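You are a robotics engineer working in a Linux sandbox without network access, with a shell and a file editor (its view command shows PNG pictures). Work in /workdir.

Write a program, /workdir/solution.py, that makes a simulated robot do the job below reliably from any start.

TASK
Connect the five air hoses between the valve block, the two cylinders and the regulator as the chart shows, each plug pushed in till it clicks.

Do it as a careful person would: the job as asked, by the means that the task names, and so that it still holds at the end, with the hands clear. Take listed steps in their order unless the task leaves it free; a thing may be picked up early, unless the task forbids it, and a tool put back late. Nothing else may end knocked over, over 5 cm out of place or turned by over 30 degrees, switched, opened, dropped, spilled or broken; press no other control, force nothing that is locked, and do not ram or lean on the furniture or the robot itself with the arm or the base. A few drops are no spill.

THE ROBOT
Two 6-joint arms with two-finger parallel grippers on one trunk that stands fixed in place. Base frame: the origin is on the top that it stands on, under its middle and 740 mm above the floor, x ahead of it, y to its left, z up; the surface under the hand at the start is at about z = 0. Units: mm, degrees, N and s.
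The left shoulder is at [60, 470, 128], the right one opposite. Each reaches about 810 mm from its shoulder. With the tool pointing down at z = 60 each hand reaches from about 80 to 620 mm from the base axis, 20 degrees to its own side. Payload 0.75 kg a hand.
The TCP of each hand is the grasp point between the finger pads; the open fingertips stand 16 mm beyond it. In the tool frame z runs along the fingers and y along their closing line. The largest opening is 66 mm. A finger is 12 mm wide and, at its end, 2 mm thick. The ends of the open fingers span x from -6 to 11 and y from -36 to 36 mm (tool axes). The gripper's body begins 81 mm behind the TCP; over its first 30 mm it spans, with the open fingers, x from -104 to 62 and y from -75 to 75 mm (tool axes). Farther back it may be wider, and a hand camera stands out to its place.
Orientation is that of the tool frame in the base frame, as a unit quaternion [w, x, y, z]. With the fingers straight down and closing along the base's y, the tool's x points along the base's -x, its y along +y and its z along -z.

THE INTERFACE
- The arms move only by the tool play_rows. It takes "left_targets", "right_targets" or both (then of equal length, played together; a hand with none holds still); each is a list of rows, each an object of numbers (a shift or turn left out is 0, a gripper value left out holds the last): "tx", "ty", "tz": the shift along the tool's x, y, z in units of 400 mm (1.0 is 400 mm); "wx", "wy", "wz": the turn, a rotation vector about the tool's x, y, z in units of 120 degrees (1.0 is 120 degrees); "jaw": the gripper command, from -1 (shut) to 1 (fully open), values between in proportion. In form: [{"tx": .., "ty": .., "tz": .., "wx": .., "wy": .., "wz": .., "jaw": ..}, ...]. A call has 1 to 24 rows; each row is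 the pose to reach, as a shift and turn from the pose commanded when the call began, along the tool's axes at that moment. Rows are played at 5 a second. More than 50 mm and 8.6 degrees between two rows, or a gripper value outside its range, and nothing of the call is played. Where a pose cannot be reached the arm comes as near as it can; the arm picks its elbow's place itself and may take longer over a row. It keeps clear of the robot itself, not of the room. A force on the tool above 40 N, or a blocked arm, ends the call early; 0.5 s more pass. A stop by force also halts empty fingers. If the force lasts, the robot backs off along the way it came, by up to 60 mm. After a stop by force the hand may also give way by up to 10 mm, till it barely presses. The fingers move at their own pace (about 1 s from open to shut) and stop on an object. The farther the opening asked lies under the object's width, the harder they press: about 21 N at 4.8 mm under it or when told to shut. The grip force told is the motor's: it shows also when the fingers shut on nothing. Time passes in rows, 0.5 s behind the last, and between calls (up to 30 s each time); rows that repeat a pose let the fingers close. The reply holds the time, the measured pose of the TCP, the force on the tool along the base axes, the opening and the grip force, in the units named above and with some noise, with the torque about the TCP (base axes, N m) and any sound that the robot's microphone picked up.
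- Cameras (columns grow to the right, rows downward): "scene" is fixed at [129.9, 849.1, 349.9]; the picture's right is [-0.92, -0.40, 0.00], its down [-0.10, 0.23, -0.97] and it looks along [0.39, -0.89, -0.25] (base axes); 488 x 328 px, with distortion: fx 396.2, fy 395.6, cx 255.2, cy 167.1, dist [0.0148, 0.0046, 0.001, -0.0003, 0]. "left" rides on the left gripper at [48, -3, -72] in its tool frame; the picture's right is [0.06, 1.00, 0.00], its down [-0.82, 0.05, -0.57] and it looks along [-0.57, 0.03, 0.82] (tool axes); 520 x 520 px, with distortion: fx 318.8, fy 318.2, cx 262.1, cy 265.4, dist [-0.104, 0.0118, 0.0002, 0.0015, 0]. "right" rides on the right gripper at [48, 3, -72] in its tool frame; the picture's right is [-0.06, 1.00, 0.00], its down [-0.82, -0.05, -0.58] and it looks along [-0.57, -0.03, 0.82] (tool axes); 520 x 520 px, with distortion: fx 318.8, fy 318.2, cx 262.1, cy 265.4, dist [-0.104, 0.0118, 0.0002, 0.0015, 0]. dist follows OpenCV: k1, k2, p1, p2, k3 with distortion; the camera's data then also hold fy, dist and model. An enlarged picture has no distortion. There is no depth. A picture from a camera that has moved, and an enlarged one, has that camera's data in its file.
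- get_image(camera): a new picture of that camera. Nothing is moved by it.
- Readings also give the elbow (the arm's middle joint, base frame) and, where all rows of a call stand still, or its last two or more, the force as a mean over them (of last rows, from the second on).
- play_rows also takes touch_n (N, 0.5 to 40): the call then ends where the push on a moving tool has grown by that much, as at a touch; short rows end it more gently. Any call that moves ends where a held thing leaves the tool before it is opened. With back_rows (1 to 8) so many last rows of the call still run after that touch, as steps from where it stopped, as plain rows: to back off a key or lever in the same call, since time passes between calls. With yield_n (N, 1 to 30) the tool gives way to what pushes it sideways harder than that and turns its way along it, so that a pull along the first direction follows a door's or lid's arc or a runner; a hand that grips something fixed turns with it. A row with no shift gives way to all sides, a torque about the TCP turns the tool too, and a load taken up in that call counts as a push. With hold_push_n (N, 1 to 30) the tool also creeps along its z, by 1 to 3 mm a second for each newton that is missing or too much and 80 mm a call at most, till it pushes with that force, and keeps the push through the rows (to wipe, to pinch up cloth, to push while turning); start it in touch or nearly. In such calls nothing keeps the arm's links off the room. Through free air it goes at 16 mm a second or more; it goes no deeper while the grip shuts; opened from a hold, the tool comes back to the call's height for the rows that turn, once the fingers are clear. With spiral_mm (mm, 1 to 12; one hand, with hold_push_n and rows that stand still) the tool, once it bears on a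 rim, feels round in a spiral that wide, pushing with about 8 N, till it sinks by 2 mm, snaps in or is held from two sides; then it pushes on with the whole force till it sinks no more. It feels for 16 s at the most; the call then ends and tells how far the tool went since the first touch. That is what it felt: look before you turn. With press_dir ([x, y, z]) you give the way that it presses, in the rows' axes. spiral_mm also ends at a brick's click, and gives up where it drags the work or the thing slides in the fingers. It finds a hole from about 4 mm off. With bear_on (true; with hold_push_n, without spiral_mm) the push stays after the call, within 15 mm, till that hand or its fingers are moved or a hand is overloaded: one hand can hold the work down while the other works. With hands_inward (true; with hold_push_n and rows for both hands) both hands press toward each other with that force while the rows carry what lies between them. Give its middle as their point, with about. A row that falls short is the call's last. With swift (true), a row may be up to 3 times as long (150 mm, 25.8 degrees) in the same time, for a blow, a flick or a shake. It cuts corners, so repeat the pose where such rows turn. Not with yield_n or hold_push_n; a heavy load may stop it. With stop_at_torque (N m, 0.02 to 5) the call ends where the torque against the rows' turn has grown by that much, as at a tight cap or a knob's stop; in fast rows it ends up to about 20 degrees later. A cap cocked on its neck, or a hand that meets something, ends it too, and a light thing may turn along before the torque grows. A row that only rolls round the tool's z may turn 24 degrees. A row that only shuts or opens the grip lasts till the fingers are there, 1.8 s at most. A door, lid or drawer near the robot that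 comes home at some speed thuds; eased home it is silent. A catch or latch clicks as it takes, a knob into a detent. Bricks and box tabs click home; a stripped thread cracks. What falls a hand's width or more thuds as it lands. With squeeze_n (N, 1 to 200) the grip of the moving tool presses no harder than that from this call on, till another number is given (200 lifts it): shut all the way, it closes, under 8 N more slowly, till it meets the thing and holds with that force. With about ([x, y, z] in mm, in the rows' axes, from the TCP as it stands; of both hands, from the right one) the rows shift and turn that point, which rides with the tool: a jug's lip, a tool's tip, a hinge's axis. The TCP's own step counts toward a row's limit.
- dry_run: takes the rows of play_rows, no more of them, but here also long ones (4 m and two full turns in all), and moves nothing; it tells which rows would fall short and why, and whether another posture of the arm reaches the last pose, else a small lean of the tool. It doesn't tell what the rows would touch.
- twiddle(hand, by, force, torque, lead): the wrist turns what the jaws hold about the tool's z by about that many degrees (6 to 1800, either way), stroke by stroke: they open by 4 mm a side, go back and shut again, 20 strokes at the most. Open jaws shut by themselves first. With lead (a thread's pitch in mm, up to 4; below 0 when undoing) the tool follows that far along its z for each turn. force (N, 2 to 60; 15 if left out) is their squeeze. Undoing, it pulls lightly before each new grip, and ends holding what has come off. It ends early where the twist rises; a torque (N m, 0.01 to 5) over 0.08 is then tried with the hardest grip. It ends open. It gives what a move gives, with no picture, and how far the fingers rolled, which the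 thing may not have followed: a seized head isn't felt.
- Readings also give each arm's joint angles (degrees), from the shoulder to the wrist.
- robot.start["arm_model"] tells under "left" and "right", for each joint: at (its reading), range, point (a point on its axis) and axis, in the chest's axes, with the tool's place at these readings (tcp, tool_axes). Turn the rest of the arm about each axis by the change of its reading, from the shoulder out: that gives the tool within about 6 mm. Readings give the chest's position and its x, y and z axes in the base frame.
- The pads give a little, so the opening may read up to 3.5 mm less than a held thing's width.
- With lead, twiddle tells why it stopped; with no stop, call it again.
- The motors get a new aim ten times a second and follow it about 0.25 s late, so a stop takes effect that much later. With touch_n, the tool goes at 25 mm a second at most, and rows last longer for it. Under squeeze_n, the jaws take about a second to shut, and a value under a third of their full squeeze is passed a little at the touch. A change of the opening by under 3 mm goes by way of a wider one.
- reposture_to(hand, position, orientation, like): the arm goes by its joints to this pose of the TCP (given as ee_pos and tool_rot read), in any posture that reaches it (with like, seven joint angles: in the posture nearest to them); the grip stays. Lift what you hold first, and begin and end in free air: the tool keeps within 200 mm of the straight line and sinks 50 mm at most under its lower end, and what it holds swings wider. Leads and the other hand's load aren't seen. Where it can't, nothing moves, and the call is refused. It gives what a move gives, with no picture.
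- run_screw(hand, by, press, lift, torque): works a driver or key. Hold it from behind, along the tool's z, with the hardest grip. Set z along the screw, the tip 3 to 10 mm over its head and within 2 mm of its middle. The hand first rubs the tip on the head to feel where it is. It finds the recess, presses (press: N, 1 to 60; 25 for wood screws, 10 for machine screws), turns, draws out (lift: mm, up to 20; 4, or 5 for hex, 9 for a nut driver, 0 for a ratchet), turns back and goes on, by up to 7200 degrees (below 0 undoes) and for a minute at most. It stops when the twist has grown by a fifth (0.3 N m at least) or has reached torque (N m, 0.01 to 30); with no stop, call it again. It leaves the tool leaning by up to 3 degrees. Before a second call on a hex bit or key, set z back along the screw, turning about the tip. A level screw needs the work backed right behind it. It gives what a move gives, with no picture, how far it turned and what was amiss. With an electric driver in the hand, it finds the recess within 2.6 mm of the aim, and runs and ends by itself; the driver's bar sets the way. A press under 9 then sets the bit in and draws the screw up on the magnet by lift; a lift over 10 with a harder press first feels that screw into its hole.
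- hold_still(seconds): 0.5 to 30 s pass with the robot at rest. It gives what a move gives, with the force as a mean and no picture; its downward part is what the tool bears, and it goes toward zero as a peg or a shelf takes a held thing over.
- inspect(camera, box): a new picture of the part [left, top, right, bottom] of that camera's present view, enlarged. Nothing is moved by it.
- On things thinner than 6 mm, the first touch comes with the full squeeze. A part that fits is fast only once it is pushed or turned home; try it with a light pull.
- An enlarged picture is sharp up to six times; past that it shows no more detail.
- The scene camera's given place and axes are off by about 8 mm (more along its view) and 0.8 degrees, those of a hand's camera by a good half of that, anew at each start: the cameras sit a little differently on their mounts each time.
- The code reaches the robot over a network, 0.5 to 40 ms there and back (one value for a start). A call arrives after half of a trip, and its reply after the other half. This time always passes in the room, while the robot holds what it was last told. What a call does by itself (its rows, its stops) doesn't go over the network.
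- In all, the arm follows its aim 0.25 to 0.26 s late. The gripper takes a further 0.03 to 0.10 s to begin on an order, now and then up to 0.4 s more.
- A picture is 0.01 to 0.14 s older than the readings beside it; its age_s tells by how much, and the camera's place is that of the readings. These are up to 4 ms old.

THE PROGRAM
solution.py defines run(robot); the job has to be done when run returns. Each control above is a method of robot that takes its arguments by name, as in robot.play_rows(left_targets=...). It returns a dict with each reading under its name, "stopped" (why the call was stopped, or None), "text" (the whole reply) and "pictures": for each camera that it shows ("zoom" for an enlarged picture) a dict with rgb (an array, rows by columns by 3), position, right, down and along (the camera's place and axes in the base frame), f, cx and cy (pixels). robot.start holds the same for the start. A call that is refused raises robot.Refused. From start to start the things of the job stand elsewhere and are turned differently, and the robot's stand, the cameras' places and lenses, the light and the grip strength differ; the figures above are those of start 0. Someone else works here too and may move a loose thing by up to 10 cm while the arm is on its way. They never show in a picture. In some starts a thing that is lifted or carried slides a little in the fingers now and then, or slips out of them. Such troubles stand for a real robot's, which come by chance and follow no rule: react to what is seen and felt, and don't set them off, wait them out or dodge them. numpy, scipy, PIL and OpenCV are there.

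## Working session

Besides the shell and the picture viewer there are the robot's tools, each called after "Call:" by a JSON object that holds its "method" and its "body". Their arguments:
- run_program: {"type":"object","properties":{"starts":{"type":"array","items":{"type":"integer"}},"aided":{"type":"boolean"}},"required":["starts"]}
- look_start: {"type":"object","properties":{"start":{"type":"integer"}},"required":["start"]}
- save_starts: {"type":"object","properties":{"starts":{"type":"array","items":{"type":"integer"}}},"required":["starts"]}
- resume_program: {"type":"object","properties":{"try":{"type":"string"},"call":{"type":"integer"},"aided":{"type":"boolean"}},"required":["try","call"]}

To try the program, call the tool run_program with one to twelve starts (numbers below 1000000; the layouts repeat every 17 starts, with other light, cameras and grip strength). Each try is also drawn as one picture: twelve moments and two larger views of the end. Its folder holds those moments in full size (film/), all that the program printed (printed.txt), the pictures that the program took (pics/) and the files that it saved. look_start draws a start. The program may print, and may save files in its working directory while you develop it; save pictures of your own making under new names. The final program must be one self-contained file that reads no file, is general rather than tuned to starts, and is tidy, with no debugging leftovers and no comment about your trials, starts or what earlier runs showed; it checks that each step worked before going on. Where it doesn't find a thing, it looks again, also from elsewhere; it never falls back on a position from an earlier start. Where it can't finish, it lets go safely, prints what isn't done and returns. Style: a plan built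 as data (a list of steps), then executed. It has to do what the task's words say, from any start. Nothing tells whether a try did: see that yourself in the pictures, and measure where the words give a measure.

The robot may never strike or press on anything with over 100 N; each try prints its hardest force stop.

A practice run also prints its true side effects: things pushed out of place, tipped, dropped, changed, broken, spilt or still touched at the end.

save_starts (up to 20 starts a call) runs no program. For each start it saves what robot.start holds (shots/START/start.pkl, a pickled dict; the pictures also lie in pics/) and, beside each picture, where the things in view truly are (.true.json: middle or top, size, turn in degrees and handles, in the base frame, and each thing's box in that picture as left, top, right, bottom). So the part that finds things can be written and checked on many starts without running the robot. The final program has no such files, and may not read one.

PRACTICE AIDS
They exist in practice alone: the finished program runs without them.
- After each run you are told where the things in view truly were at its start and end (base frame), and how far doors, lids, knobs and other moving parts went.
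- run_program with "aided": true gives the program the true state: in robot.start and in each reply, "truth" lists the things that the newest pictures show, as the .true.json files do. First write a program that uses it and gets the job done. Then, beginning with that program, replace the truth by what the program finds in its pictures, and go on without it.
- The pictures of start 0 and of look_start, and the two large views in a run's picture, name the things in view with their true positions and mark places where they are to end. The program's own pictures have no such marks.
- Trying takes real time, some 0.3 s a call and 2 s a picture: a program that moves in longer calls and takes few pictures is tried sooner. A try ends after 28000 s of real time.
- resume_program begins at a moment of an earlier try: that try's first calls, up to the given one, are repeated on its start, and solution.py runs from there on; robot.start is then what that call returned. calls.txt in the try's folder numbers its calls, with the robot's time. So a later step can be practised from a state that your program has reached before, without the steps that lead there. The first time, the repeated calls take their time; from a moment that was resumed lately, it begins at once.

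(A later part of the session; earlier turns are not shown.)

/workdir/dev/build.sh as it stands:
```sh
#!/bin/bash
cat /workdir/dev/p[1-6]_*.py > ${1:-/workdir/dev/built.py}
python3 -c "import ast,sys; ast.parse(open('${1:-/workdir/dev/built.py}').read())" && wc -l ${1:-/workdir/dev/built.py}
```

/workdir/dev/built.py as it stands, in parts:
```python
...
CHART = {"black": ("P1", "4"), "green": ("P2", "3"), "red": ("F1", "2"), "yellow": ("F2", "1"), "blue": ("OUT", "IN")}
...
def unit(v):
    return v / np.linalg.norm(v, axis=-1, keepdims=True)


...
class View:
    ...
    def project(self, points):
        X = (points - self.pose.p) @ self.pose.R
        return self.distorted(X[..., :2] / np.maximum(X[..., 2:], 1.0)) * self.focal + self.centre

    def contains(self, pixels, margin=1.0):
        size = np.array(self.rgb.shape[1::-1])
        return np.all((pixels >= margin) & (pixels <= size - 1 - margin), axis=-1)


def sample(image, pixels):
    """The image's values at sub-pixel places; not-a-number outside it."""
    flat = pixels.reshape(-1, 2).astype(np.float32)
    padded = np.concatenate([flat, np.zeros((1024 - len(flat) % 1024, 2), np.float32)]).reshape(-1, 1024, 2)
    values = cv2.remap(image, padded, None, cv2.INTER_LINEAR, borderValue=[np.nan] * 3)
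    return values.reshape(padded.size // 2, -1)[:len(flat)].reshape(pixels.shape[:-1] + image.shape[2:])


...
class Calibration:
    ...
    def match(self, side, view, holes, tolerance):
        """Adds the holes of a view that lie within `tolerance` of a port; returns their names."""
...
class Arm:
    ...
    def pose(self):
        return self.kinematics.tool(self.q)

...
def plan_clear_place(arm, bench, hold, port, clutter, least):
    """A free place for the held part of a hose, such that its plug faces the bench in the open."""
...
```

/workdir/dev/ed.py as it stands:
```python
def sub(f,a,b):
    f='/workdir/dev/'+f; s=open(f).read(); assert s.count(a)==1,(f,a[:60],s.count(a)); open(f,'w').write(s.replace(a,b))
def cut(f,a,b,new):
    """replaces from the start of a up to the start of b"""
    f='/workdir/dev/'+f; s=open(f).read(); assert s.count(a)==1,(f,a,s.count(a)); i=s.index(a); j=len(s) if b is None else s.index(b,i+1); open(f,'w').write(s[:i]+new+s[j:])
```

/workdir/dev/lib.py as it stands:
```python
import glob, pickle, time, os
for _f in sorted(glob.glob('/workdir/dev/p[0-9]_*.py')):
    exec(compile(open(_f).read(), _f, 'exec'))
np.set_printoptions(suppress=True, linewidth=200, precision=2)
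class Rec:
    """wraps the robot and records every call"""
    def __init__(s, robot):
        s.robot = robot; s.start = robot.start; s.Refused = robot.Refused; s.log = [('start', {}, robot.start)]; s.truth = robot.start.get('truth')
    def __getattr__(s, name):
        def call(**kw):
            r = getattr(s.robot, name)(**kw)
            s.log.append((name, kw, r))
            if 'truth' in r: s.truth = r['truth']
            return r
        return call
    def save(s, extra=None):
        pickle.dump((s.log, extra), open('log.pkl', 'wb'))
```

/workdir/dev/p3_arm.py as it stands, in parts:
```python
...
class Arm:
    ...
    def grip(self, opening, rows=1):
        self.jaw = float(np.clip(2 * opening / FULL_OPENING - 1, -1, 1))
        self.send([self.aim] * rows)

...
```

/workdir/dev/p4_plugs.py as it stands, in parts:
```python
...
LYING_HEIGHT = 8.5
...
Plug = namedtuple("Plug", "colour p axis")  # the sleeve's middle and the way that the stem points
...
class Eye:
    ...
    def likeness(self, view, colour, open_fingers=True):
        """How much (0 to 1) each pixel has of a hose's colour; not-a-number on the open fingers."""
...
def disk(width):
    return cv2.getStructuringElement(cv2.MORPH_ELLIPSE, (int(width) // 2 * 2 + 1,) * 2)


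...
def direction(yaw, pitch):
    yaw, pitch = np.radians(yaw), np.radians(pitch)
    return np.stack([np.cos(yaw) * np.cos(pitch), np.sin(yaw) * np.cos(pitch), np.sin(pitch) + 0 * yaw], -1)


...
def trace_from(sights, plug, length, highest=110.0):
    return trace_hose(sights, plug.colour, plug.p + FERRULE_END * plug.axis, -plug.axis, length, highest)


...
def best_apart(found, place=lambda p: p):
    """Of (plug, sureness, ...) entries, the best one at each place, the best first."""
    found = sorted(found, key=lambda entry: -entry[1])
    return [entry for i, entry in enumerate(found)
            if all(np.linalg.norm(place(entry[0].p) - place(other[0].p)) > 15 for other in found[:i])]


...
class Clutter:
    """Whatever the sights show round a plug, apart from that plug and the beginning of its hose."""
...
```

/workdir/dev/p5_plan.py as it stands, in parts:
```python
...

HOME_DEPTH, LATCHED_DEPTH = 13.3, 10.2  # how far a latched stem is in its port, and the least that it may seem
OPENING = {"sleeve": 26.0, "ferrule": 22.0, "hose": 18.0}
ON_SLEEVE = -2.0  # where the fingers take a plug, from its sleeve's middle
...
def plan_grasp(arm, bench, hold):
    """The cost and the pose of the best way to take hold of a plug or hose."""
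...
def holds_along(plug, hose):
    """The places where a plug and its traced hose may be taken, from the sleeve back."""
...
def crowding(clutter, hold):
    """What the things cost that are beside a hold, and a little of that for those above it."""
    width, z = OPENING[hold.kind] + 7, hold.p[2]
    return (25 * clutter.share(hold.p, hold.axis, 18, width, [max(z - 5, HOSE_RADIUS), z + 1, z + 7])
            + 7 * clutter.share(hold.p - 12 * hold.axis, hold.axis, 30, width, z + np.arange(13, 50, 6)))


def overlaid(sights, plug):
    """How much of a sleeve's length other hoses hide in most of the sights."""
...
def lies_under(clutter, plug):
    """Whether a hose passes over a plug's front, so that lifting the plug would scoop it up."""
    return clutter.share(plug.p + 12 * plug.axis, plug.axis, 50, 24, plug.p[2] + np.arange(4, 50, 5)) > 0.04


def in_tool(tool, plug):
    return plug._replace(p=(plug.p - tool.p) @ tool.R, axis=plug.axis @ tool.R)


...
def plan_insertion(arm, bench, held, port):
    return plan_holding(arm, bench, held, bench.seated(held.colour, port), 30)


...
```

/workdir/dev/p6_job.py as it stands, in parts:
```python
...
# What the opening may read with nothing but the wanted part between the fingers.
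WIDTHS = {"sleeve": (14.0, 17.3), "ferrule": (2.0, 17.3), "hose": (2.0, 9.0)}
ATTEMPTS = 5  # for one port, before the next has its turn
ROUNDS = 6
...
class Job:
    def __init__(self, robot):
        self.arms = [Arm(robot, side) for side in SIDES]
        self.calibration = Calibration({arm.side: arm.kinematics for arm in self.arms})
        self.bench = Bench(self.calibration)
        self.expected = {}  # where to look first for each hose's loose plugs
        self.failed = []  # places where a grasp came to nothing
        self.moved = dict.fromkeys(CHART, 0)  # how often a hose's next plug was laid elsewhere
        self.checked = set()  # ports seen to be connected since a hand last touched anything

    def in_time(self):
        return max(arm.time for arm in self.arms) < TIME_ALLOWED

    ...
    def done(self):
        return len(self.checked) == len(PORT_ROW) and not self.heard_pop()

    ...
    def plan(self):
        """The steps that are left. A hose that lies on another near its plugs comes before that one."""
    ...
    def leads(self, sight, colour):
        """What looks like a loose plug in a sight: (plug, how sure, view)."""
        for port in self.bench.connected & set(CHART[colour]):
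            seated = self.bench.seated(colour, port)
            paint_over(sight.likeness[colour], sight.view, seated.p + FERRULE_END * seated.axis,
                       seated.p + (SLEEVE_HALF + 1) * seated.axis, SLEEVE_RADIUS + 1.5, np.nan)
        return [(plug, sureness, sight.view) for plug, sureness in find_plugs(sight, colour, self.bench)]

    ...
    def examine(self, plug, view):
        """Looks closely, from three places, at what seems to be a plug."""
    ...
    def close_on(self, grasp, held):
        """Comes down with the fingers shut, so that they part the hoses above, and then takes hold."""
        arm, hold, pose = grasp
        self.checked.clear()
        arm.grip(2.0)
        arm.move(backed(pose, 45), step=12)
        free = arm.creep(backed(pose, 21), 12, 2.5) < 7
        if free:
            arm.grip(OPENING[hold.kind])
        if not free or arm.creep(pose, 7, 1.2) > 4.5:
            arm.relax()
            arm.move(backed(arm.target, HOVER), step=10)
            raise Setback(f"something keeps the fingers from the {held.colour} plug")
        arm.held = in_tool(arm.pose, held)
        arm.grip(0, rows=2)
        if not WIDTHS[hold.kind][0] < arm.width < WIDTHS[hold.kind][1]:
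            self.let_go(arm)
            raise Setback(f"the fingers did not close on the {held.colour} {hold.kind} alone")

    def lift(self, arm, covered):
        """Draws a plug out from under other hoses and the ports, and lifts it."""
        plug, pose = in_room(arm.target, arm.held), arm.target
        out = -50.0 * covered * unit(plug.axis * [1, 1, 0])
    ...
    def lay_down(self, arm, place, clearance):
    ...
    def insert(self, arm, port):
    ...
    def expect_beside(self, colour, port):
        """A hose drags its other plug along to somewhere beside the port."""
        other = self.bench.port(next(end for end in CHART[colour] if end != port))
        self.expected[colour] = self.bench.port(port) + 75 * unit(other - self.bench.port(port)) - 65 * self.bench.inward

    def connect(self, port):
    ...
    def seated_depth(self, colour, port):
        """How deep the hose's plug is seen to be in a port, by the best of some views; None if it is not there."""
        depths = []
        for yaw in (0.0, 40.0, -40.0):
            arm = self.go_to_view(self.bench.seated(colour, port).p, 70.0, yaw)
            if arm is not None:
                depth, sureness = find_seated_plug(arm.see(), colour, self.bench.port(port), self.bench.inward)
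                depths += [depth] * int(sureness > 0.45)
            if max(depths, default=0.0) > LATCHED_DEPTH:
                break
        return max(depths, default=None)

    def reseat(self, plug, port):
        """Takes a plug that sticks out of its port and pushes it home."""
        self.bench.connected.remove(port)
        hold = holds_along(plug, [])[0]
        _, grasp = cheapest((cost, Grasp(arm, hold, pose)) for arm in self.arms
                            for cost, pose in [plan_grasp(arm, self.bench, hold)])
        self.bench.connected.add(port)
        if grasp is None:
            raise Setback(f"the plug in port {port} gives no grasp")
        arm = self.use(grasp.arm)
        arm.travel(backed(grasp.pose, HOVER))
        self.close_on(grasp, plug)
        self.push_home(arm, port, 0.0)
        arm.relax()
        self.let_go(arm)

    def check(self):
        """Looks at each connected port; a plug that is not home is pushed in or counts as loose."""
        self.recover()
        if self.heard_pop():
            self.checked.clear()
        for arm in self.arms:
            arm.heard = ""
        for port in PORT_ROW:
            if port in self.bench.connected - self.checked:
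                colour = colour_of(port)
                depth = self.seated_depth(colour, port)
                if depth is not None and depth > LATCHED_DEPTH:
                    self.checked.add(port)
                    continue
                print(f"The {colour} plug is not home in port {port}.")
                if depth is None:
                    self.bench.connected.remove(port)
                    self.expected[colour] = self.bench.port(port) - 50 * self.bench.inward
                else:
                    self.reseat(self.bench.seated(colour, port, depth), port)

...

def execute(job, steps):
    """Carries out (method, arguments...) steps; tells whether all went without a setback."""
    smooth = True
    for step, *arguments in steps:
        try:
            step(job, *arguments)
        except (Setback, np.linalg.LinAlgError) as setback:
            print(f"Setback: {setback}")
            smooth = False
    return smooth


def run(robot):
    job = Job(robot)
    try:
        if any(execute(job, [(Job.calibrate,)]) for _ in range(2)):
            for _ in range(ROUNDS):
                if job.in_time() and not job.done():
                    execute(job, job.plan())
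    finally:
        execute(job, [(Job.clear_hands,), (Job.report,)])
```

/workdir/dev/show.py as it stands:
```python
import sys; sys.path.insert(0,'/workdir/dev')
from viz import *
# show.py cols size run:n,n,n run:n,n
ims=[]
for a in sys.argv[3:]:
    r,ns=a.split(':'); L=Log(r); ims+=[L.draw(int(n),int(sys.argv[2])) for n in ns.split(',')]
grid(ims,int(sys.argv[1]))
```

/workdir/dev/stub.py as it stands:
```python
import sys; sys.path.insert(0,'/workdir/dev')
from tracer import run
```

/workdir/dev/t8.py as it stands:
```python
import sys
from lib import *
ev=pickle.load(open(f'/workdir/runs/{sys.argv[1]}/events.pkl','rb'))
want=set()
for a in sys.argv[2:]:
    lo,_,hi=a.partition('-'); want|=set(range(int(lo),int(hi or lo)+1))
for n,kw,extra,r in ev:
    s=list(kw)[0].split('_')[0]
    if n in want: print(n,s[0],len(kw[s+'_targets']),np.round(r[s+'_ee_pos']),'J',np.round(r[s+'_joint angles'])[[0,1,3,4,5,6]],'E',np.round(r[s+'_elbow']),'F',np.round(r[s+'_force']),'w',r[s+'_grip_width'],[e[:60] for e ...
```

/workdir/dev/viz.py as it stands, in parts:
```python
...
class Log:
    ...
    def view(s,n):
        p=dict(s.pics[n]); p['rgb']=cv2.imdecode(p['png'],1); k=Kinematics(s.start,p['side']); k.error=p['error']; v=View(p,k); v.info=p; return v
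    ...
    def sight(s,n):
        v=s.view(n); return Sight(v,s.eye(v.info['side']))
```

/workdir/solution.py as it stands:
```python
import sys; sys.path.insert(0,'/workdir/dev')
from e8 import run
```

Call:
{"method": "resume_program", "body": {"try": "020_start1853", "call": 741, "aided": true}}

```text
start 1853: the program ran to its end; ended at 1247 s after 180 calls; force stops 6, the hardest at 47 N; side effects: none; picture: runs/021_start1853/film.png
truly, at the start (base frame, mm): red air hose middle [353.0, 368.0, 4.0]; red hose plug middle [485.0, 343.0, 9.0], turned -119.0 degrees; red hose plug middle [445.0, 270.0, 9.0], turned -119.0 degrees; yellow air hose middle [284.0, 37.0, 4.0]; yellow hose plug middle [373.0, 138.0, 9.0], turned -59.0 degrees; yellow hose plug middle [415.0, 66.0, 9.0], turned -59.0 degrees; green air hose middle [228.0, -108.0, 5.0]; green hose plug middle [355.0, -44.0, 8.0], turned -78.0 degrees; green hose plug middle [351.0, -122.0, 9.0], turned -74.0 degrees; black air hose middle [359.0, -4.0, 9.0]; black hose plug middle [484.0, 50.0, 8.0], turned -90.0 degrees; black hose plug middle [484.0, -34.0, 9.0], turned -89.0 degrees; blue air hose middle [247.0, -199.0, 6.0]; blue hose plug middle [373.0, -187.0, 9.0], turned -106.0 degrees; blue hose plug middle [369.0, -264.0, 9.0], turned -101.0 degrees; hose chart middle [676.0, 109.0, 197.0], turned -94.0 degrees
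truly, at the end (base frame, mm): red air hose middle [380.0, 205.0, 23.0]; red hose plug middle [496.0, 315.0, 45.0], turned -89.0 degrees; red hose plug middle [496.0, 95.0, 45.0], turned -90.0 degrees; yellow air hose middle [371.0, 186.0, 25.0]; yellow hose plug middle [496.0, 225.0, 45.0], turned -90.0 degrees; yellow hose plug middle [496.0, 145.0, 45.0], turned -90.0 degrees; green air hose middle [241.0, -262.0, 6.0]; green hose plug middle [269.0, -118.0, 9.0], turned -28.0 degrees; green hose plug middle [358.0, -199.0, 9.0], turned -36.0 degrees; black air hose middle [361.0, -85.0, 16.0]; black hose plug middle [496.0, -6.0, 45.0], turned -88.0 degrees; black hose plug middle [467.0, -154.0, 9.0], turned -102.0 degrees; blue air hose middle [345.0, -315.0, 15.0]; blue hose plug middle [420.0, -188.0, 9.0], turned -54.0 degrees; blue hose plug middle [496.0, -355.0, 45.0], turned -90.0 degrees; hose chart middle [676.0, 109.0, 197.0], turned -94.0 degrees
seen P1 11.1 true [494.0, -170.0, 45.0]
push 4 10.7 [-12.1  -7.2   3.5]
push 8 11.4 [-15.5  -9.2   2.8]
push 12 12.6 [-19.9 -10.7   3.8]
push 17 12.6 [-29.4 -15.5   3.8]
push 22 12.7 [-26.5 -12.2   1.8]
push 27 13.8 [-20.3  -3.9  -0.8]
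push 31 14.1 [-25.3  -7.6   1.9]
push 34 14.9 [-31.4 -13.4   0.6]
seen P1 13.5 true [496.0, -170.0, 45.0]
  pull 1.5 14.0 [ 8.2  7.6 -3.2]
  pull 3 14.0 [ 8.5  6.2 -1.6]
  pull 3 14.0 [ 9.   4.9 -4. ]
seen P1 13.5 true [496.0, -170.0, 45.0]
  pull 3.0 13.5 [ 4.9  3.3 -2.8]
  pull 6 13.5 [10.2  7.9 -3.8]
  pull 6 13.6 [11.1  7.7 -3.7]
seen P1 13.4 true [496.0, -170.0, 45.0]
  pull 4.5 13.8 [12.8  9.5 -3. ]
  pull 9 13.5 [ 4.1 -3.5 -0.1]
  pull 9 13.2 [ 1.4 -3.8 -0.8]
seen P1 12.7 true [496.0, -170.0, 45.0]
  pull 6.0 12.4 [13.1  9.4 -0.7]
  pull 12 12.0 [8.1 2.3 0.1]
  pull 12 11.3 [9.4 2.  0. ]
seen P1 12.1 true [495.0, -170.0, 45.0]
  pull 8.0 11.5 [11.4  7.3 -1.5]
  pull 16 10.7 [12.2  4.5 -0.1]
  pull 16 9.7 [15.2  8.   0.1]
seen P1 10.1 true [493.0, -170.0, 45.0]
  pull 10.0 9.7 [15.5 10.2  0.4]
   HEARD pop None
  pull 20 1.5 [7.7 3.5 1.1]
  pull 20 -17.8 [ 8.1  8.7 -0.7]
seen P1 None true [467.0, -154.0, 9.0]
```

```bash
cd /workdir; cp dev/stub.py solution.py; python3 dev/show.py 3 430 020_start1897:559,563,565,582,638,644; python3 dev/t8.py 020_start1897 572-582 | cut -c1-200; grep -A4 "^#\[563\]" runs/020_start1897/trace.txt | cut -c1-250
```

```text
572 r 2 [ 403. -326.   28.] J [ 25.   5. 129.  -8.  26.  14.] E [ 137. -434.  423.] F [-5. -1.  5.] w 25.4 []
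573 r 2 [ 406. -326.   23.] J [ 24.   6. 128.  -7.  25.  13.] E [ 142. -431.  419.] F [-6. -2.  8.] w 25.5 []
574 r 2 [ 408. -325.   21.] J [ 24.   6. 128.  -8.  25.  14.] E [ 146. -433.  419.] F [-4. -3.  7.] w 25.8 []
575 r 2 [ 407. -326.   23.] J [ 24.   6. 128.  -8.  25.  14.] E [ 144. -431.  421.] F [2. 3. 0.] w 25.4 []
576 r 2 [ 408. -325.   22.] J [ 24.   6. 128.  -8.  25.  14.] E [ 147. -429.  420.] F [ 2.  1. 11.] w 25.7 []
577 r 2 [ 407. -326.   22.] J [ 24.   6. 128.  -8.  25.  14.] E [ 141. -433.  419.] F [5. 1. 4.] w 25.4 []
578 r 2 [ 407. -328.   21.] J [ 24.   6. 128.  -8.  25.  14.] E [ 141. -433.  419.] F [5. 0. 5.] w 15.8 []
579 r 12 [ 354. -342.   84.] J [ 26. -11. 134.  -6.  38.  14.] E [  60. -468.  434.] F [ 1. -0. -7.] w 15.8 ['heard: pop']
580 r 10 [ 385. -158.   80.] J [ 51.  16. 100. -19.  54.  59.] E [ 148. -364.  406.] F [-5. -8. -1.] w 15.8 []
581 r 6 [ 400. -155.   50.] J [ 49.  20. 100. -20.  50.  59.] E [ 165. -349.  388.] F [-5. -7.  2.] w 15.8 []
#[563] blu 411,-330,8 15,1
  crowd [(0, np.float32(2.5)), (22, np.float32(2.9)), (36, np.float32(0.3)), (48, np.float32(0.0)), (60, np.float32(0.0)), (72, np.float32(0.0)), (84, np.float32(0.0))] hose z 8,7,7,6,6
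+ >IN R sleeve0 c2.5 p20
  [564]travelr -0,-1,-2/0.4
  aimed shift [0.1, 0.0, 0.0]
```

View /workdir/v/m.png

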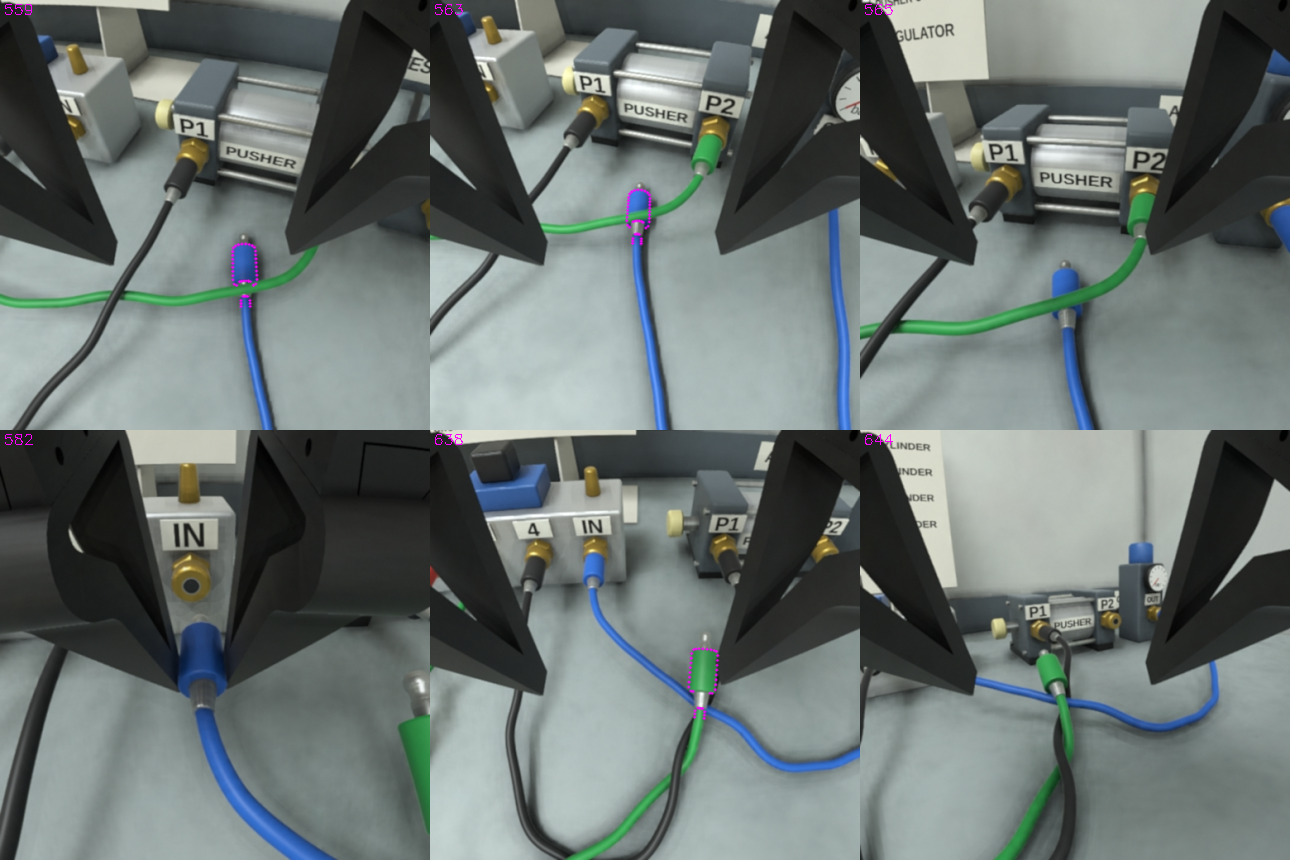

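```bash
cd /workdir/dev; cat > t12.py <<'P'
# costs of grasp options: t12.py run:n ...
import sys,re
from viz import *
full={c[:3]:c for c in CHART}
class Fake:
    Refused=Exception
    def __init__(s,start): s.start=start
def situation(run,n,L=None):
    L=L or Log(run); T=open(f'/workdir/runs/{run}/trace.txt').read().split('\n')
    job=Job(Fake(L.start)); conn=set()
    for i,l in enumerate(T):
        m=re.match(r'The \w+ plug clicked into port (\w+)',l)
        if m: conn.add(m[1])
        m=re.match(r'The \w+ plug is not home in port (\w+)',l)
        if m: conn.discard(m[1])
        m=re.match(rf'#\[{n}\] (\w+) ([-\d,]+) ([-\d,]+)',l)
        if m: break
    port=next(x for x in T[i:] if x.startswith('+ >')).split()[1][1:]
    ns=sorted(k for k in L.pics if k<=n)[-3:]
    for a in job.arms:
        a.kinematics.error=L.pics[max(k for k in L.pics if k<=n and L.pics[k]['side']==a.side)]['error']; a.parked=a.side!=L.pics[n]['side']
    job.calibration.bench=L.pics[n]['bench']; job.bench.connected=conn
    p=Plug(full[m[1]],np.array(eval(m[2]),float),direction(*np.array(eval(m[3]),float)))
    return job,Find(p,True,[L.sight(k) for k in ns]),port
if __name__=='__main__':
  for a in sys.argv[1:]:
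    run,n=a.split(':'); job,find,port=situation(run,int(n))
    hose,_=trace_from(find.sights,find.plug,150.); cl=Clutter(find.sights,find.plug,hose)
    print(a,port,'overlaid',overlaid(find.sights,find.plug),'under',lies_under(cl,find.plug))
    for h in holds_along(find.plug,hose)[:7]:
        cs=[]
        for arm in job.arms:
            c,p=plan_grasp(arm,job.bench,h); ci=plan_insertion(arm,job.bench,in_tool(p,find.plug),port)[0] if p is not None and h.kind=='sleeve' else 0
            cs.append(f'{c:.1f}+{ci:.1f}')
        print('   ',h.kind,round(h.behind),'crowd %.1f'%crowding(cl,h),*cs)
P
python3 t12.py 020_start1897:563 020_start1719:559 019_start27:712
```

```text
020_start1897:563 IN overlaid 0.0 under True
    sleeve 0 crowd 2.5 inf+0.0 2.5+0.0
    ferrule 22 crowd 2.9 inf+0.0 2.7+0.0
    hose 36 crowd 0.4 inf+0.0 2.8+0.0
    hose 48 crowd 0.0 inf+0.0 3.1+0.0
    hose 60 crowd 0.0 inf+0.0 3.2+0.0
    hose 72 crowd 0.0 inf+0.0 3.4+0.0
    hose 84 crowd 0.0 inf+0.0 3.6+0.0
020_start1719:559 IN overlaid 0.25 under True
    sleeve 0 crowd 2.9 inf+0.0 1.9+0.0
    ferrule 22 crowd 0.6 inf+0.0 2.1+0.0
    hose 36 crowd 0.0 inf+0.0 3.2+0.0
    hose 48 crowd 0.0 inf+0.0 3.7+0.0
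    hose 60 crowd 0.0 inf+0.0 2.8+0.0
    hose 72 crowd 0.0 inf+0.0 2.4+0.0
    hose 84 crowd 0.0 inf+0.0 2.6+0.0
019_start27:712 IN overlaid 0.0 under False
    sleeve 0 crowd 1.0 inf+0.0 2.5+0.0
    ferrule 22 crowd 3.0 inf+0.0 2.7+0.0
    hose 36 crowd 1.9 inf+0.0 5.6+0.0
    hose 48 crowd 0.0 inf+0.0 4.8+0.0
    hose 60 crowd 0.0 inf+0.0 3.2+0.0
    hose 72 crowd 0.0 inf+0.0 3.1+0.0
    hose 84 crowd 0.0 inf+0.0 3.1+0.0
```

```bash
cd /workdir; grep -c "heard thud" runs/0{18,19,20}_*/trace.txt | grep -v ":0"; for x in 020_start1853 018_start1 018_start5 018_start8; do n=$(grep -m1 "heard thud" runs/$x/trace.txt | grep -o '[0-9]\+' | head -1); echo $x $n; python3 dev/t8.py $x $((n-5))-$n | cut -c1-160; done; python3 dev/show.py 3 400 020_start1853:547,549,566,569,571,573
```

```text
runs/018_start0/trace.txt:1
runs/018_start1/trace.txt:1
runs/018_start5/trace.txt:1
runs/018_start8/trace.txt:1
runs/019_start17/trace.txt:1
runs/020_start1810/trace.txt:1
runs/020_start1853/trace.txt:1
020_start1853 564
559 r 2 [ 258. -169.   17.] J [ 44.   6. 136.  63.  27. -95.] E [ 124. -407.  417.] F [-3. -4.  2.] w 4.8 []
560 r 13 [ 198. -110.   24.] J [ 76.   6. 132. -48.  19.  73.] E [  84. -381.  420.] F [ 0. -2.  4.] w 4.8 []
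561 r 2 [ 197. -110.   23.] J [ 76.   6. 132. -48.  19.  73.] E [  81. -377.  417.] F [-0. -5.  2.] w 18.1 []
562 r 3 [ 188. -118.   52.] J [ 78.   0. 133. -40.  23.  66.] E [  72. -413.  426.] F [ 4.  7. -5.] w 18.1 []
563 r 2 [ 171. -137.  102.] J [ 81. -10. 134. -32.  33.  59.] E [  60. -466.  435.] F [ 2.  5. -3.] w 18.0 []
564 r 1 [ 171. -138.  102.] J [ 81. -11. 134. -32.  33.  59.] E [  58. -470.  434.] F [ 1.  4. -3.] w 66.1 ['heard: thud']
018_start1 214
209 r 2 [ 287. -125.   22.] J [ 55.  12. 121.   6.  27. -11.] E [ 129. -370.  408.] F [-1. -1.  3.] w 4.7 []
210 r 12 [ 268. -167.   24.] J [ 62.   6. 128. -25.  31.  60.] E [ 102. -388.  420.] F [1. 0. 3.] w 4.7 []
211 r 2 [ 268. -167.   24.] J [ 62.   6. 128. -24.  31.  60.] E [ 102. -388.  420.] F [-1. -1. -1.] w 17.9 []
212 r 3 [ 257. -170.   52.] J [ 64.   1. 127. -22.  37.  58.] E [  91. -410.  427.] F [ 2.  2. -5.] w 17.9 []
213 r 2 [ 241. -178.   97.] J [ 66.  -6. 126. -19.  45.  55.] E [  71. -447.  432.] F [ 1. -1. -5.] w 18.0 []
214 r 1 [ 240. -177.   98.] J [ 66.  -6. 126. -19.  46.  55.] E [  69. -445.  434.] F [ 0. -1. -6.] w 66.0 ['heard: thud']
018_start5 203
198 r 2 [ 354. -120.   21.] J [ 51.  17. 114.  -6.  23.   9.] E [ 151. -355.  400.] F [-3. -2.  2.] w 18.5 []
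199 r 2 [ 355. -120.   21.] J [ 51.  17. 114.  -7.  23.   9.] E [ 151. -355.  400.] F [-3. -4.  2.] w 5.2 []
200 r 12 [ 316. -102.   25.] J [ 64.  19. 110. -35.  39.  79.] E [ 129. -329.  395.] F [ 0. -2.  5.] w 5.2 []
201 r 2 [ 315. -100.   24.] J [ 65.  19. 110. -36.  39.  80.] E [ 125. -331.  391.] F [ 0. -0.  4.] w 18.0 []
202 r 3 [ 306. -102.   52.] J [ 66.  15. 110. -34.  43.  78.] E [ 115. -346.  404.] F [ 5.  6. -4.] w 18.5 []
203 r 2 [ 278. -105.   96.] J [ 70.   9. 110. -31.  50.  76.] E [  98. -374.  415.] F [ 0. -0. -5.] w 17.9 ['heard: thud']
018_start8 231
226 r 2 [ 290. -136.   18.] J [ 55.  10. 124.   2.  22.  -1.] E [ 127. -378.  411.] F [-4. -5.  0.] w 4.8 []
227 r 12 [ 244. -184.   20.] J [ 70.   5. 132. -39.  35.  86.] E [  88. -392.  420.] F [1. 1. 5.] w 4.8 []
228 r 2 [ 244. -184.   19.] J [ 70.   5. 133. -39.  35.  86.] E [  88. -392.  420.] F [-0.  2.  3.] w 18.1 []
229 r 3 [ 230. -188.   47.] J [ 72.  -1. 133. -34.  40.  82.] E [  75. -416.  430.] F [ 2.  2. -5.] w 18.1 []
230 r 2 [ 207. -196.   91.] J [ 76.  -9. 131. -29.  50.  79.] E [  63. -459.  435.] F [ 1.  0. -5.] w 17.9 []
231 r 1 [ 207. -196.   92.] J [ 76.  -9. 131. -29.  50.  79.] E [  63. -459.  435.] F [ 0. -0.  0.] w 65.6 ['heard: thud']
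```

View /workdir/v/m.png

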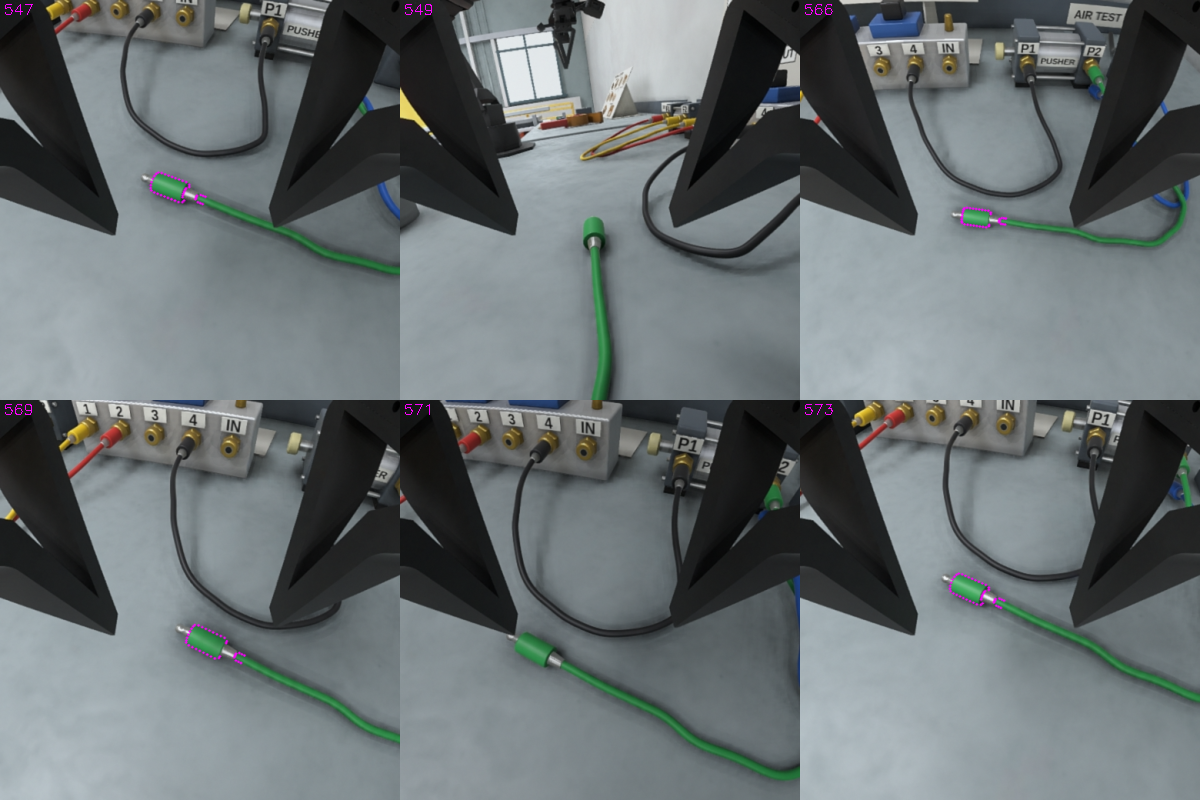

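```bash
cd /workdir/dev; cat > /tmp/e.py <<'P'
import sys; sys.path.insert(0,'/workdir/dev')
from ed import *
sub('p5_plan.py','''HOME_DEPTH, LATCHED_DEPTH = 13.3, 10.2  # how far a latched stem is in its port, and the least that it may seem
''','''# How far a stem is in its port when home, the least that it may then seem, and the least at which its latch holds.
HOME_DEPTH, SNUG_DEPTH, LATCHED_DEPTH = 13.3, 12.0, 10.2
''')
sub('p5_plan.py','''            + 7 * clutter''','''            + 9 * clutter''')
sub('p6_job.py','''"hose": (2.0, 9.0)}''','''"hose": (2.0, 7.5)}''')
sub('p6_job.py','''            self.let_go(arm)

    def let_go(self, arm):
        arm.held = None
        arm.grip(max(arm.width + 11, OPENING["hose"]), rows=2)
''','''            self.let_go(arm, 40.0)  # so wide that a springy hose cannot wedge itself between the fingers

    def let_go(self, arm, opening=27.0):
        arm.held = None
        arm.grip(max(arm.width, opening), rows=2)
''')
sub('p6_job.py','''        self.checked = set()  # ports seen to be connected since a hand last touched anything
''','''        self.checked = set()  # ports seen to be connected since a hand last touched anything
        self.reseated = set()  # ports whose plug was pushed in again after it had crept out
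''')
sub('p6_job.py','''            if max(depths, default=0.0) > LATCHED_DEPTH:
                break''','''            if max(depths, default=0.0) > SNUG_DEPTH:
                break''')
sub('p6_job.py','''        self.bench.connected.remove(port)
        hold = holds_along''','''        self.reseated.add(port)
        self.bench.connected.remove(port)
        hold = holds_along''')
sub('p6_job.py','''                if depth is not None and depth > LATCHED_DEPTH:''','''                if depth is not None and depth > (LATCHED_DEPTH if port in self.reseated else SNUG_DEPTH):''')
P
python3 /tmp/e.py; ./build.sh; grep -h "seated .* depth" ../runs/0{18,19,20}_*/trace.txt | awk '{for(i=1;i<=NF;i++) if($i=="depth") d=$(i+1); for(i=1;i<=NF;i++) if($i=="share") s=$(i+1); if (s>0.45) printf "%.1f\n", int(d*2)/2}' | sort -n | uniq -c | tr '\n' ';'
```

```text
1746 /workdir/dev/built.py
      3 9.5;      3 11.0;      6 11.5;     10 12.0;     48 12.5;    136 13.0;    187 13.5;     61 14.0;      2 14.5;
```

```bash
cd /workdir/dev; awk 'length>120{print FILENAME":"FNR": "length}' p[1-6]_*.py | wc -l; awk 'length>120{print FILENAME":"FNR": "$0}' p[1-6]_*.py; python3 - <<'P'
import ast,re,collections
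s=open('built.py').read(); t=ast.parse(s)
names=[n.name for n in ast.walk(t) if isinstance(n,(ast.FunctionDef,ast.ClassDef))]
for n in t.body:
    if isinstance(n,ast.Assign): names+=[x.id for tt in n.targets for x in ast.walk(tt) if isinstance(x,ast.Name)]
names+=[n.attr for n in ast.walk(t) if isinstance(n,ast.Attribute) and isinstance(n.ctx,ast.Store)]
print('unused:',[n for n in set(names) if len(re.findall(r'\b'+n+r'\b',s))<2])
for f in ast.walk(t):
    if isinstance(f,ast.FunctionDef):
        st={x.id for x in ast.walk(f) if isinstance(x,ast.Name) and isinstance(x.ctx,ast.Store)}|{a.arg for a in f.args.args}
        ld={x.id for x in ast.walk(f) if isinstance(x,ast.Name) and isinstance(x.ctx,ast.Load)}
        u=st-ld-{'_','self'}
        if u: print(f.name,u)
P
sed -n 113,160p p4_plugs.py
```

```text
8
p4_plugs.py:195:         mask = cv2.morphologyEx((sight.likeness[colour] > level).astype(np.uint8), cv2.MORPH_CLOSE, disk(gap * sight.scale))
p4_plugs.py:211:         points = np.stack([p + along * axis + across * side + radius * near for along in places for across in widths], -2)
p4_plugs.py:384:     fine = [(colour, np.linspace(points[:-1], points[1:], 4, endpoint=False, axis=1).reshape(-1, 3)) for colour, points in hoses]
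p6_job.py:103:             plugs = [plug for plug, _, _ in best_apart([lead for sight in sights for lead in self.leads(sight, colour)])[:2]]
p6_job.py:172:                 return self.examine(end, min((sight.view for sight in sights), key=lambda view: abs(view.pose.p[1] - end.p[1])))
p6_job.py:359:                 self.lay_down(arm, Plug(plug.colour, np.r_[spot[:2], LYING_HEIGHT + 2], unit(plug.axis * [1, 1, 0])), 5.0)
p6_job.py:381:             place = plan_clear_place(grasp.arm, self.bench, grasp.hold, port, clutter, 45.0 + 20 * min(self.moved[colour], 3))
p6_job.py:391:         self.expected[colour] = self.bench.port(port) + 75 * unit(other - self.bench.port(port)) - 65 * self.bench.inward
unused: ['contains']
        within = p if size == radius else middle - way * axis * 4 * is_rim
        normal *= -way * np.sign(np.sum(normal * (view.project(within) - pixel), -1, keepdims=True))
        if size == radius:
            pixel = pixel + normal * SLEEVE_ROUNDING * view.focal[0] / view.depth(point)[..., None]
        columns.append((pixel, normal, np.broadcast_to(shown, pixel.shape[:-1] + (1,))))
    pixels, normals, shown = (np.concatenate(column, -2) for column in zip(*columns))
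    return Outline(pixels, normals, shown[..., 0], view.focal[0] / view.depth(p)[..., None])


def agreement(likeness, edge, shifts=0.0):
    """How well (up to 1) the colour ends along an outline, shifted by so many pixels."""
    reach = edge.normals * np.maximum(1.1 * edge.scale, 1.6)
    inside, outside = (sample(likeness, edge.pixels + shifts + way * reach) for way in (-1, 1))
    votes = np.tanh((inside - outside) / 0.3) * np.clip(inside / 0.5, 0, 1)
    return np.sum(np.nan_to_num(votes) * edge.shown, -1) / edge.shown.sum(-1)


def alignment(image, edge):
    """How well (up to 1) the edges of a colour image, strong or faint, run along an outline."""
    blur = 0.25 * edge.scale.mean()
    down, right = np.gradient(cv2.GaussianBlur(image, (0, 0), blur), axis=(0, 1))
    doubled = np.sum((right + 1j * down) ** 2, axis=2)  # the same for both senses of an edge
    doubled /= np.abs(doubled) + (0.06 / blur) ** 2
    parts = [sample(cv2.GaussianBlur(part.astype(np.float32), (0, 0), blur), edge.pixels)
             for part in (doubled.real, doubled.imag)]
    votes = ((parts[0] - 1j * parts[1]) * (edge.normals @ [1, 1j]) ** 2).real
    return np.sum(np.nan_to_num(votes) * edge.shown, -1) / edge.shown.sum(-1)


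def find_edges(image, edge, reach):
    """The outline with each point moved, within `reach` mm, to where a likeness falls or a colour changes."""
    scale = edge.scale.item()
    step = max(0.2 * scale, 0.5)
    count = round(reach * scale / step) + 3
    offsets = step * np.arange(-count, count + 1)
    line = edge.pixels[:, None] + offsets[:, None] * edge.normals[:, None]
    beside = 0.5 * scale * edge.normals[:, None, ::-1] * [1, -1]
    profile = np.mean([sample(image, line + way * beside) for way in (-1, 0, 1)], axis=0)
    drop, fall = np.nan_to_num(profile[:, :-6] - profile[:, 6:]), np.nan_to_num(profile[:, :-1] - profile[:, 1:])
    if image.ndim == 3:
        drop, fall = np.linalg.norm(drop, axis=2), np.linalg.norm(fall, axis=2)
    best = (drop / (1 + (offsets[3:-3] / (reach * scale)) ** 2)).argmax(1)
    fall = np.maximum(np.take_along_axis(fall, best[:, None] + np.arange(6), 1), 0) ** 2 + 1e-9
    place = offsets[best] + step * (fall @ np.arange(0.5, 6)) / fall.sum(1)
    found = edge.shown & (fall.sum(1) > 0.003) & (drop.max(1) > 0.1)
    if image.ndim == 2:
        found &= profile[np.arange(len(best)), best] > 0.3
    return edge._replace(pixels=edge.pixels + place[:, None] * edge.normals, shown=found)
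```

```bash
cd /workdir/dev; cat > /tmp/e.py <<'P'
import sys; sys.path.insert(0,'/workdir/dev')
from ed import *
cut('p1_geom.py','''
    def contains(self''','''

def sample''','')
sub('p4_plugs.py','''        mask = cv2.morphologyEx((sight.likeness[colour] > level).astype(np.uint8), cv2.MORPH_CLOSE, disk(gap * sight.scale))
''','''        mask = (sight.likeness[colour] > level).astype(np.uint8)
        mask = cv2.morphologyEx(mask, cv2.MORPH_CLOSE, disk(gap * sight.scale))
''')
sub('p4_plugs.py','''        points = np.stack([p + along * axis + across * side + radius * near for along in places for across in widths], -2)
        return sight.view.project(points) + shifts
''','''        points = [p + along * axis + across * side + radius * near for along in places for across in widths]
        return sight.view.project(np.stack(points, -2)) + shifts
''')
sub('p4_plugs.py','''    fine = [(colour, np.linspace(points[:-1], points[1:], 4, endpoint=False, axis=1).reshape(-1, 3)) for colour, points in hoses]
''','''    fine = [(colour, np.linspace(points[:-1], points[1:], 4, endpoint=False, axis=1).reshape(-1, 3))
            for colour, points in hoses]
''')
sub('p6_job.py','''            plugs = [plug for plug, _, _ in best_apart([lead for sight in sights for lead in self.leads(sight, colour)])[:2]]
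''','''            leads = best_apart([lead for sight in sights for lead in self.leads(sight, colour)])
            plugs = [plug for plug, _, _ in leads[:2]]
''')
sub('p6_job.py','''                return self.examine(end, min((sight.view for sight in sights), key=lambda view: abs(view.pose.p[1] - end.p[1])))
''','''                nearest = min(sights, key=lambda sight: abs(sight.view.pose.p[1] - end.p[1]))
                return self.examine(end, nearest.view)
''')
sub('p6_job.py','''                self.lay_down(arm, Plug(plug.colour, np.r_[spot[:2], LYING_HEIGHT + 2], unit(plug.axis * [1, 1, 0])), 5.0)
''','''                spot[2] = LYING_HEIGHT + 2
                self.lay_down(arm, Plug(plug.colour, spot, unit(plug.axis * [1, 1, 0])), 5.0)
''')
sub('p6_job.py','''            place = plan_clear_place(grasp.arm, self.bench, grasp.hold, port, clutter, 45.0 + 20 * min(self.moved[colour], 3))
''','''            least = 45.0 + 20 * min(self.moved[colour], 3)
            place = plan_clear_place(grasp.arm, self.bench, grasp.hold, port, clutter, least)
''')
sub('p6_job.py','''        other = self.bench.port(next(end for end in CHART[colour] if end != port))
        self.expected[colour] = self.bench.port(port) + 75 * unit(other - self.bench.port(port)) - 65 * self.bench.inward
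''','''        here, other = self.bench.port(port), self.bench.port(next(end for end in CHART[colour] if end != port))
        self.expected[colour] = here + 75 * unit(other - here) - 65 * self.bench.inward
''')
cut('p6_job.py','def execute(job, steps):',None,'''def execute(job, steps):
    """Carries out (function, arguments...) steps; tells whether all went well. One that fails stops no other."""
    smooth = True
    for step, *arguments in steps:
        try:
            step(job, *arguments)
        except Exception as trouble:
            print(f"Setback in step {step.__name__}: {trouble}")
            smooth = False
    return smooth


def work_round(job):
    if job.in_time() and not job.done():
        execute(job, job.plan())


def run(robot):
    job = Job(robot)
    if any(execute(job, [(Job.calibrate,)]) for _ in range(2)):
        execute(job, [(work_round,)] * ROUNDS)
    execute(job, [(Job.clear_hands,), (Job.report,)])
''')
P
python3 /tmp/e.py; ./build.sh; awk 'length>120' built.py; tail -22 p1_geom.py; python3 -c "
import sys; sys.path.insert(0,'/workdir/dev'); import tracer"; cat ../solution.py
```

```text
1749 /workdir/dev/built.py
    def rays(self, pixels):
        n = self.slopes(pixels)
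        return np.concatenate([n, np.ones(n.shape[:-1] + (1,))], -1) @ self.pose.R.T

    def on_level(self, pixels, z):
        rays = self.rays(pixels)
        return self.pose.p + rays * ((z - self.pose.p[2]) / np.minimum(rays[..., 2:], -1e-3))

    def depth(self, points):
        return (points - self.pose.p) @ self.pose.R[:, 2]

    def project(self, points):
        X = (points - self.pose.p) @ self.pose.R
        return self.distorted(X[..., :2] / np.maximum(X[..., 2:], 1.0)) * self.focal + self.centre


def sample(image, pixels):
    """The image's values at sub-pixel places; not-a-number outside it."""
    flat = pixels.reshape(-1, 2).astype(np.float32)
    padded = np.concatenate([flat, np.zeros((1024 - len(flat) % 1024, 2), np.float32)]).reshape(-1, 1024, 2)
    values = cv2.remap(image, padded, None, cv2.INTER_LINEAR, borderValue=[np.nan] * 3)
    return values.reshape(padded.size // 2, -1)[:len(flat)].reshape(pixels.shape[:-1] + image.shape[2:])
import sys; sys.path.insert(0,'/workdir/dev')
from tracer import run
```

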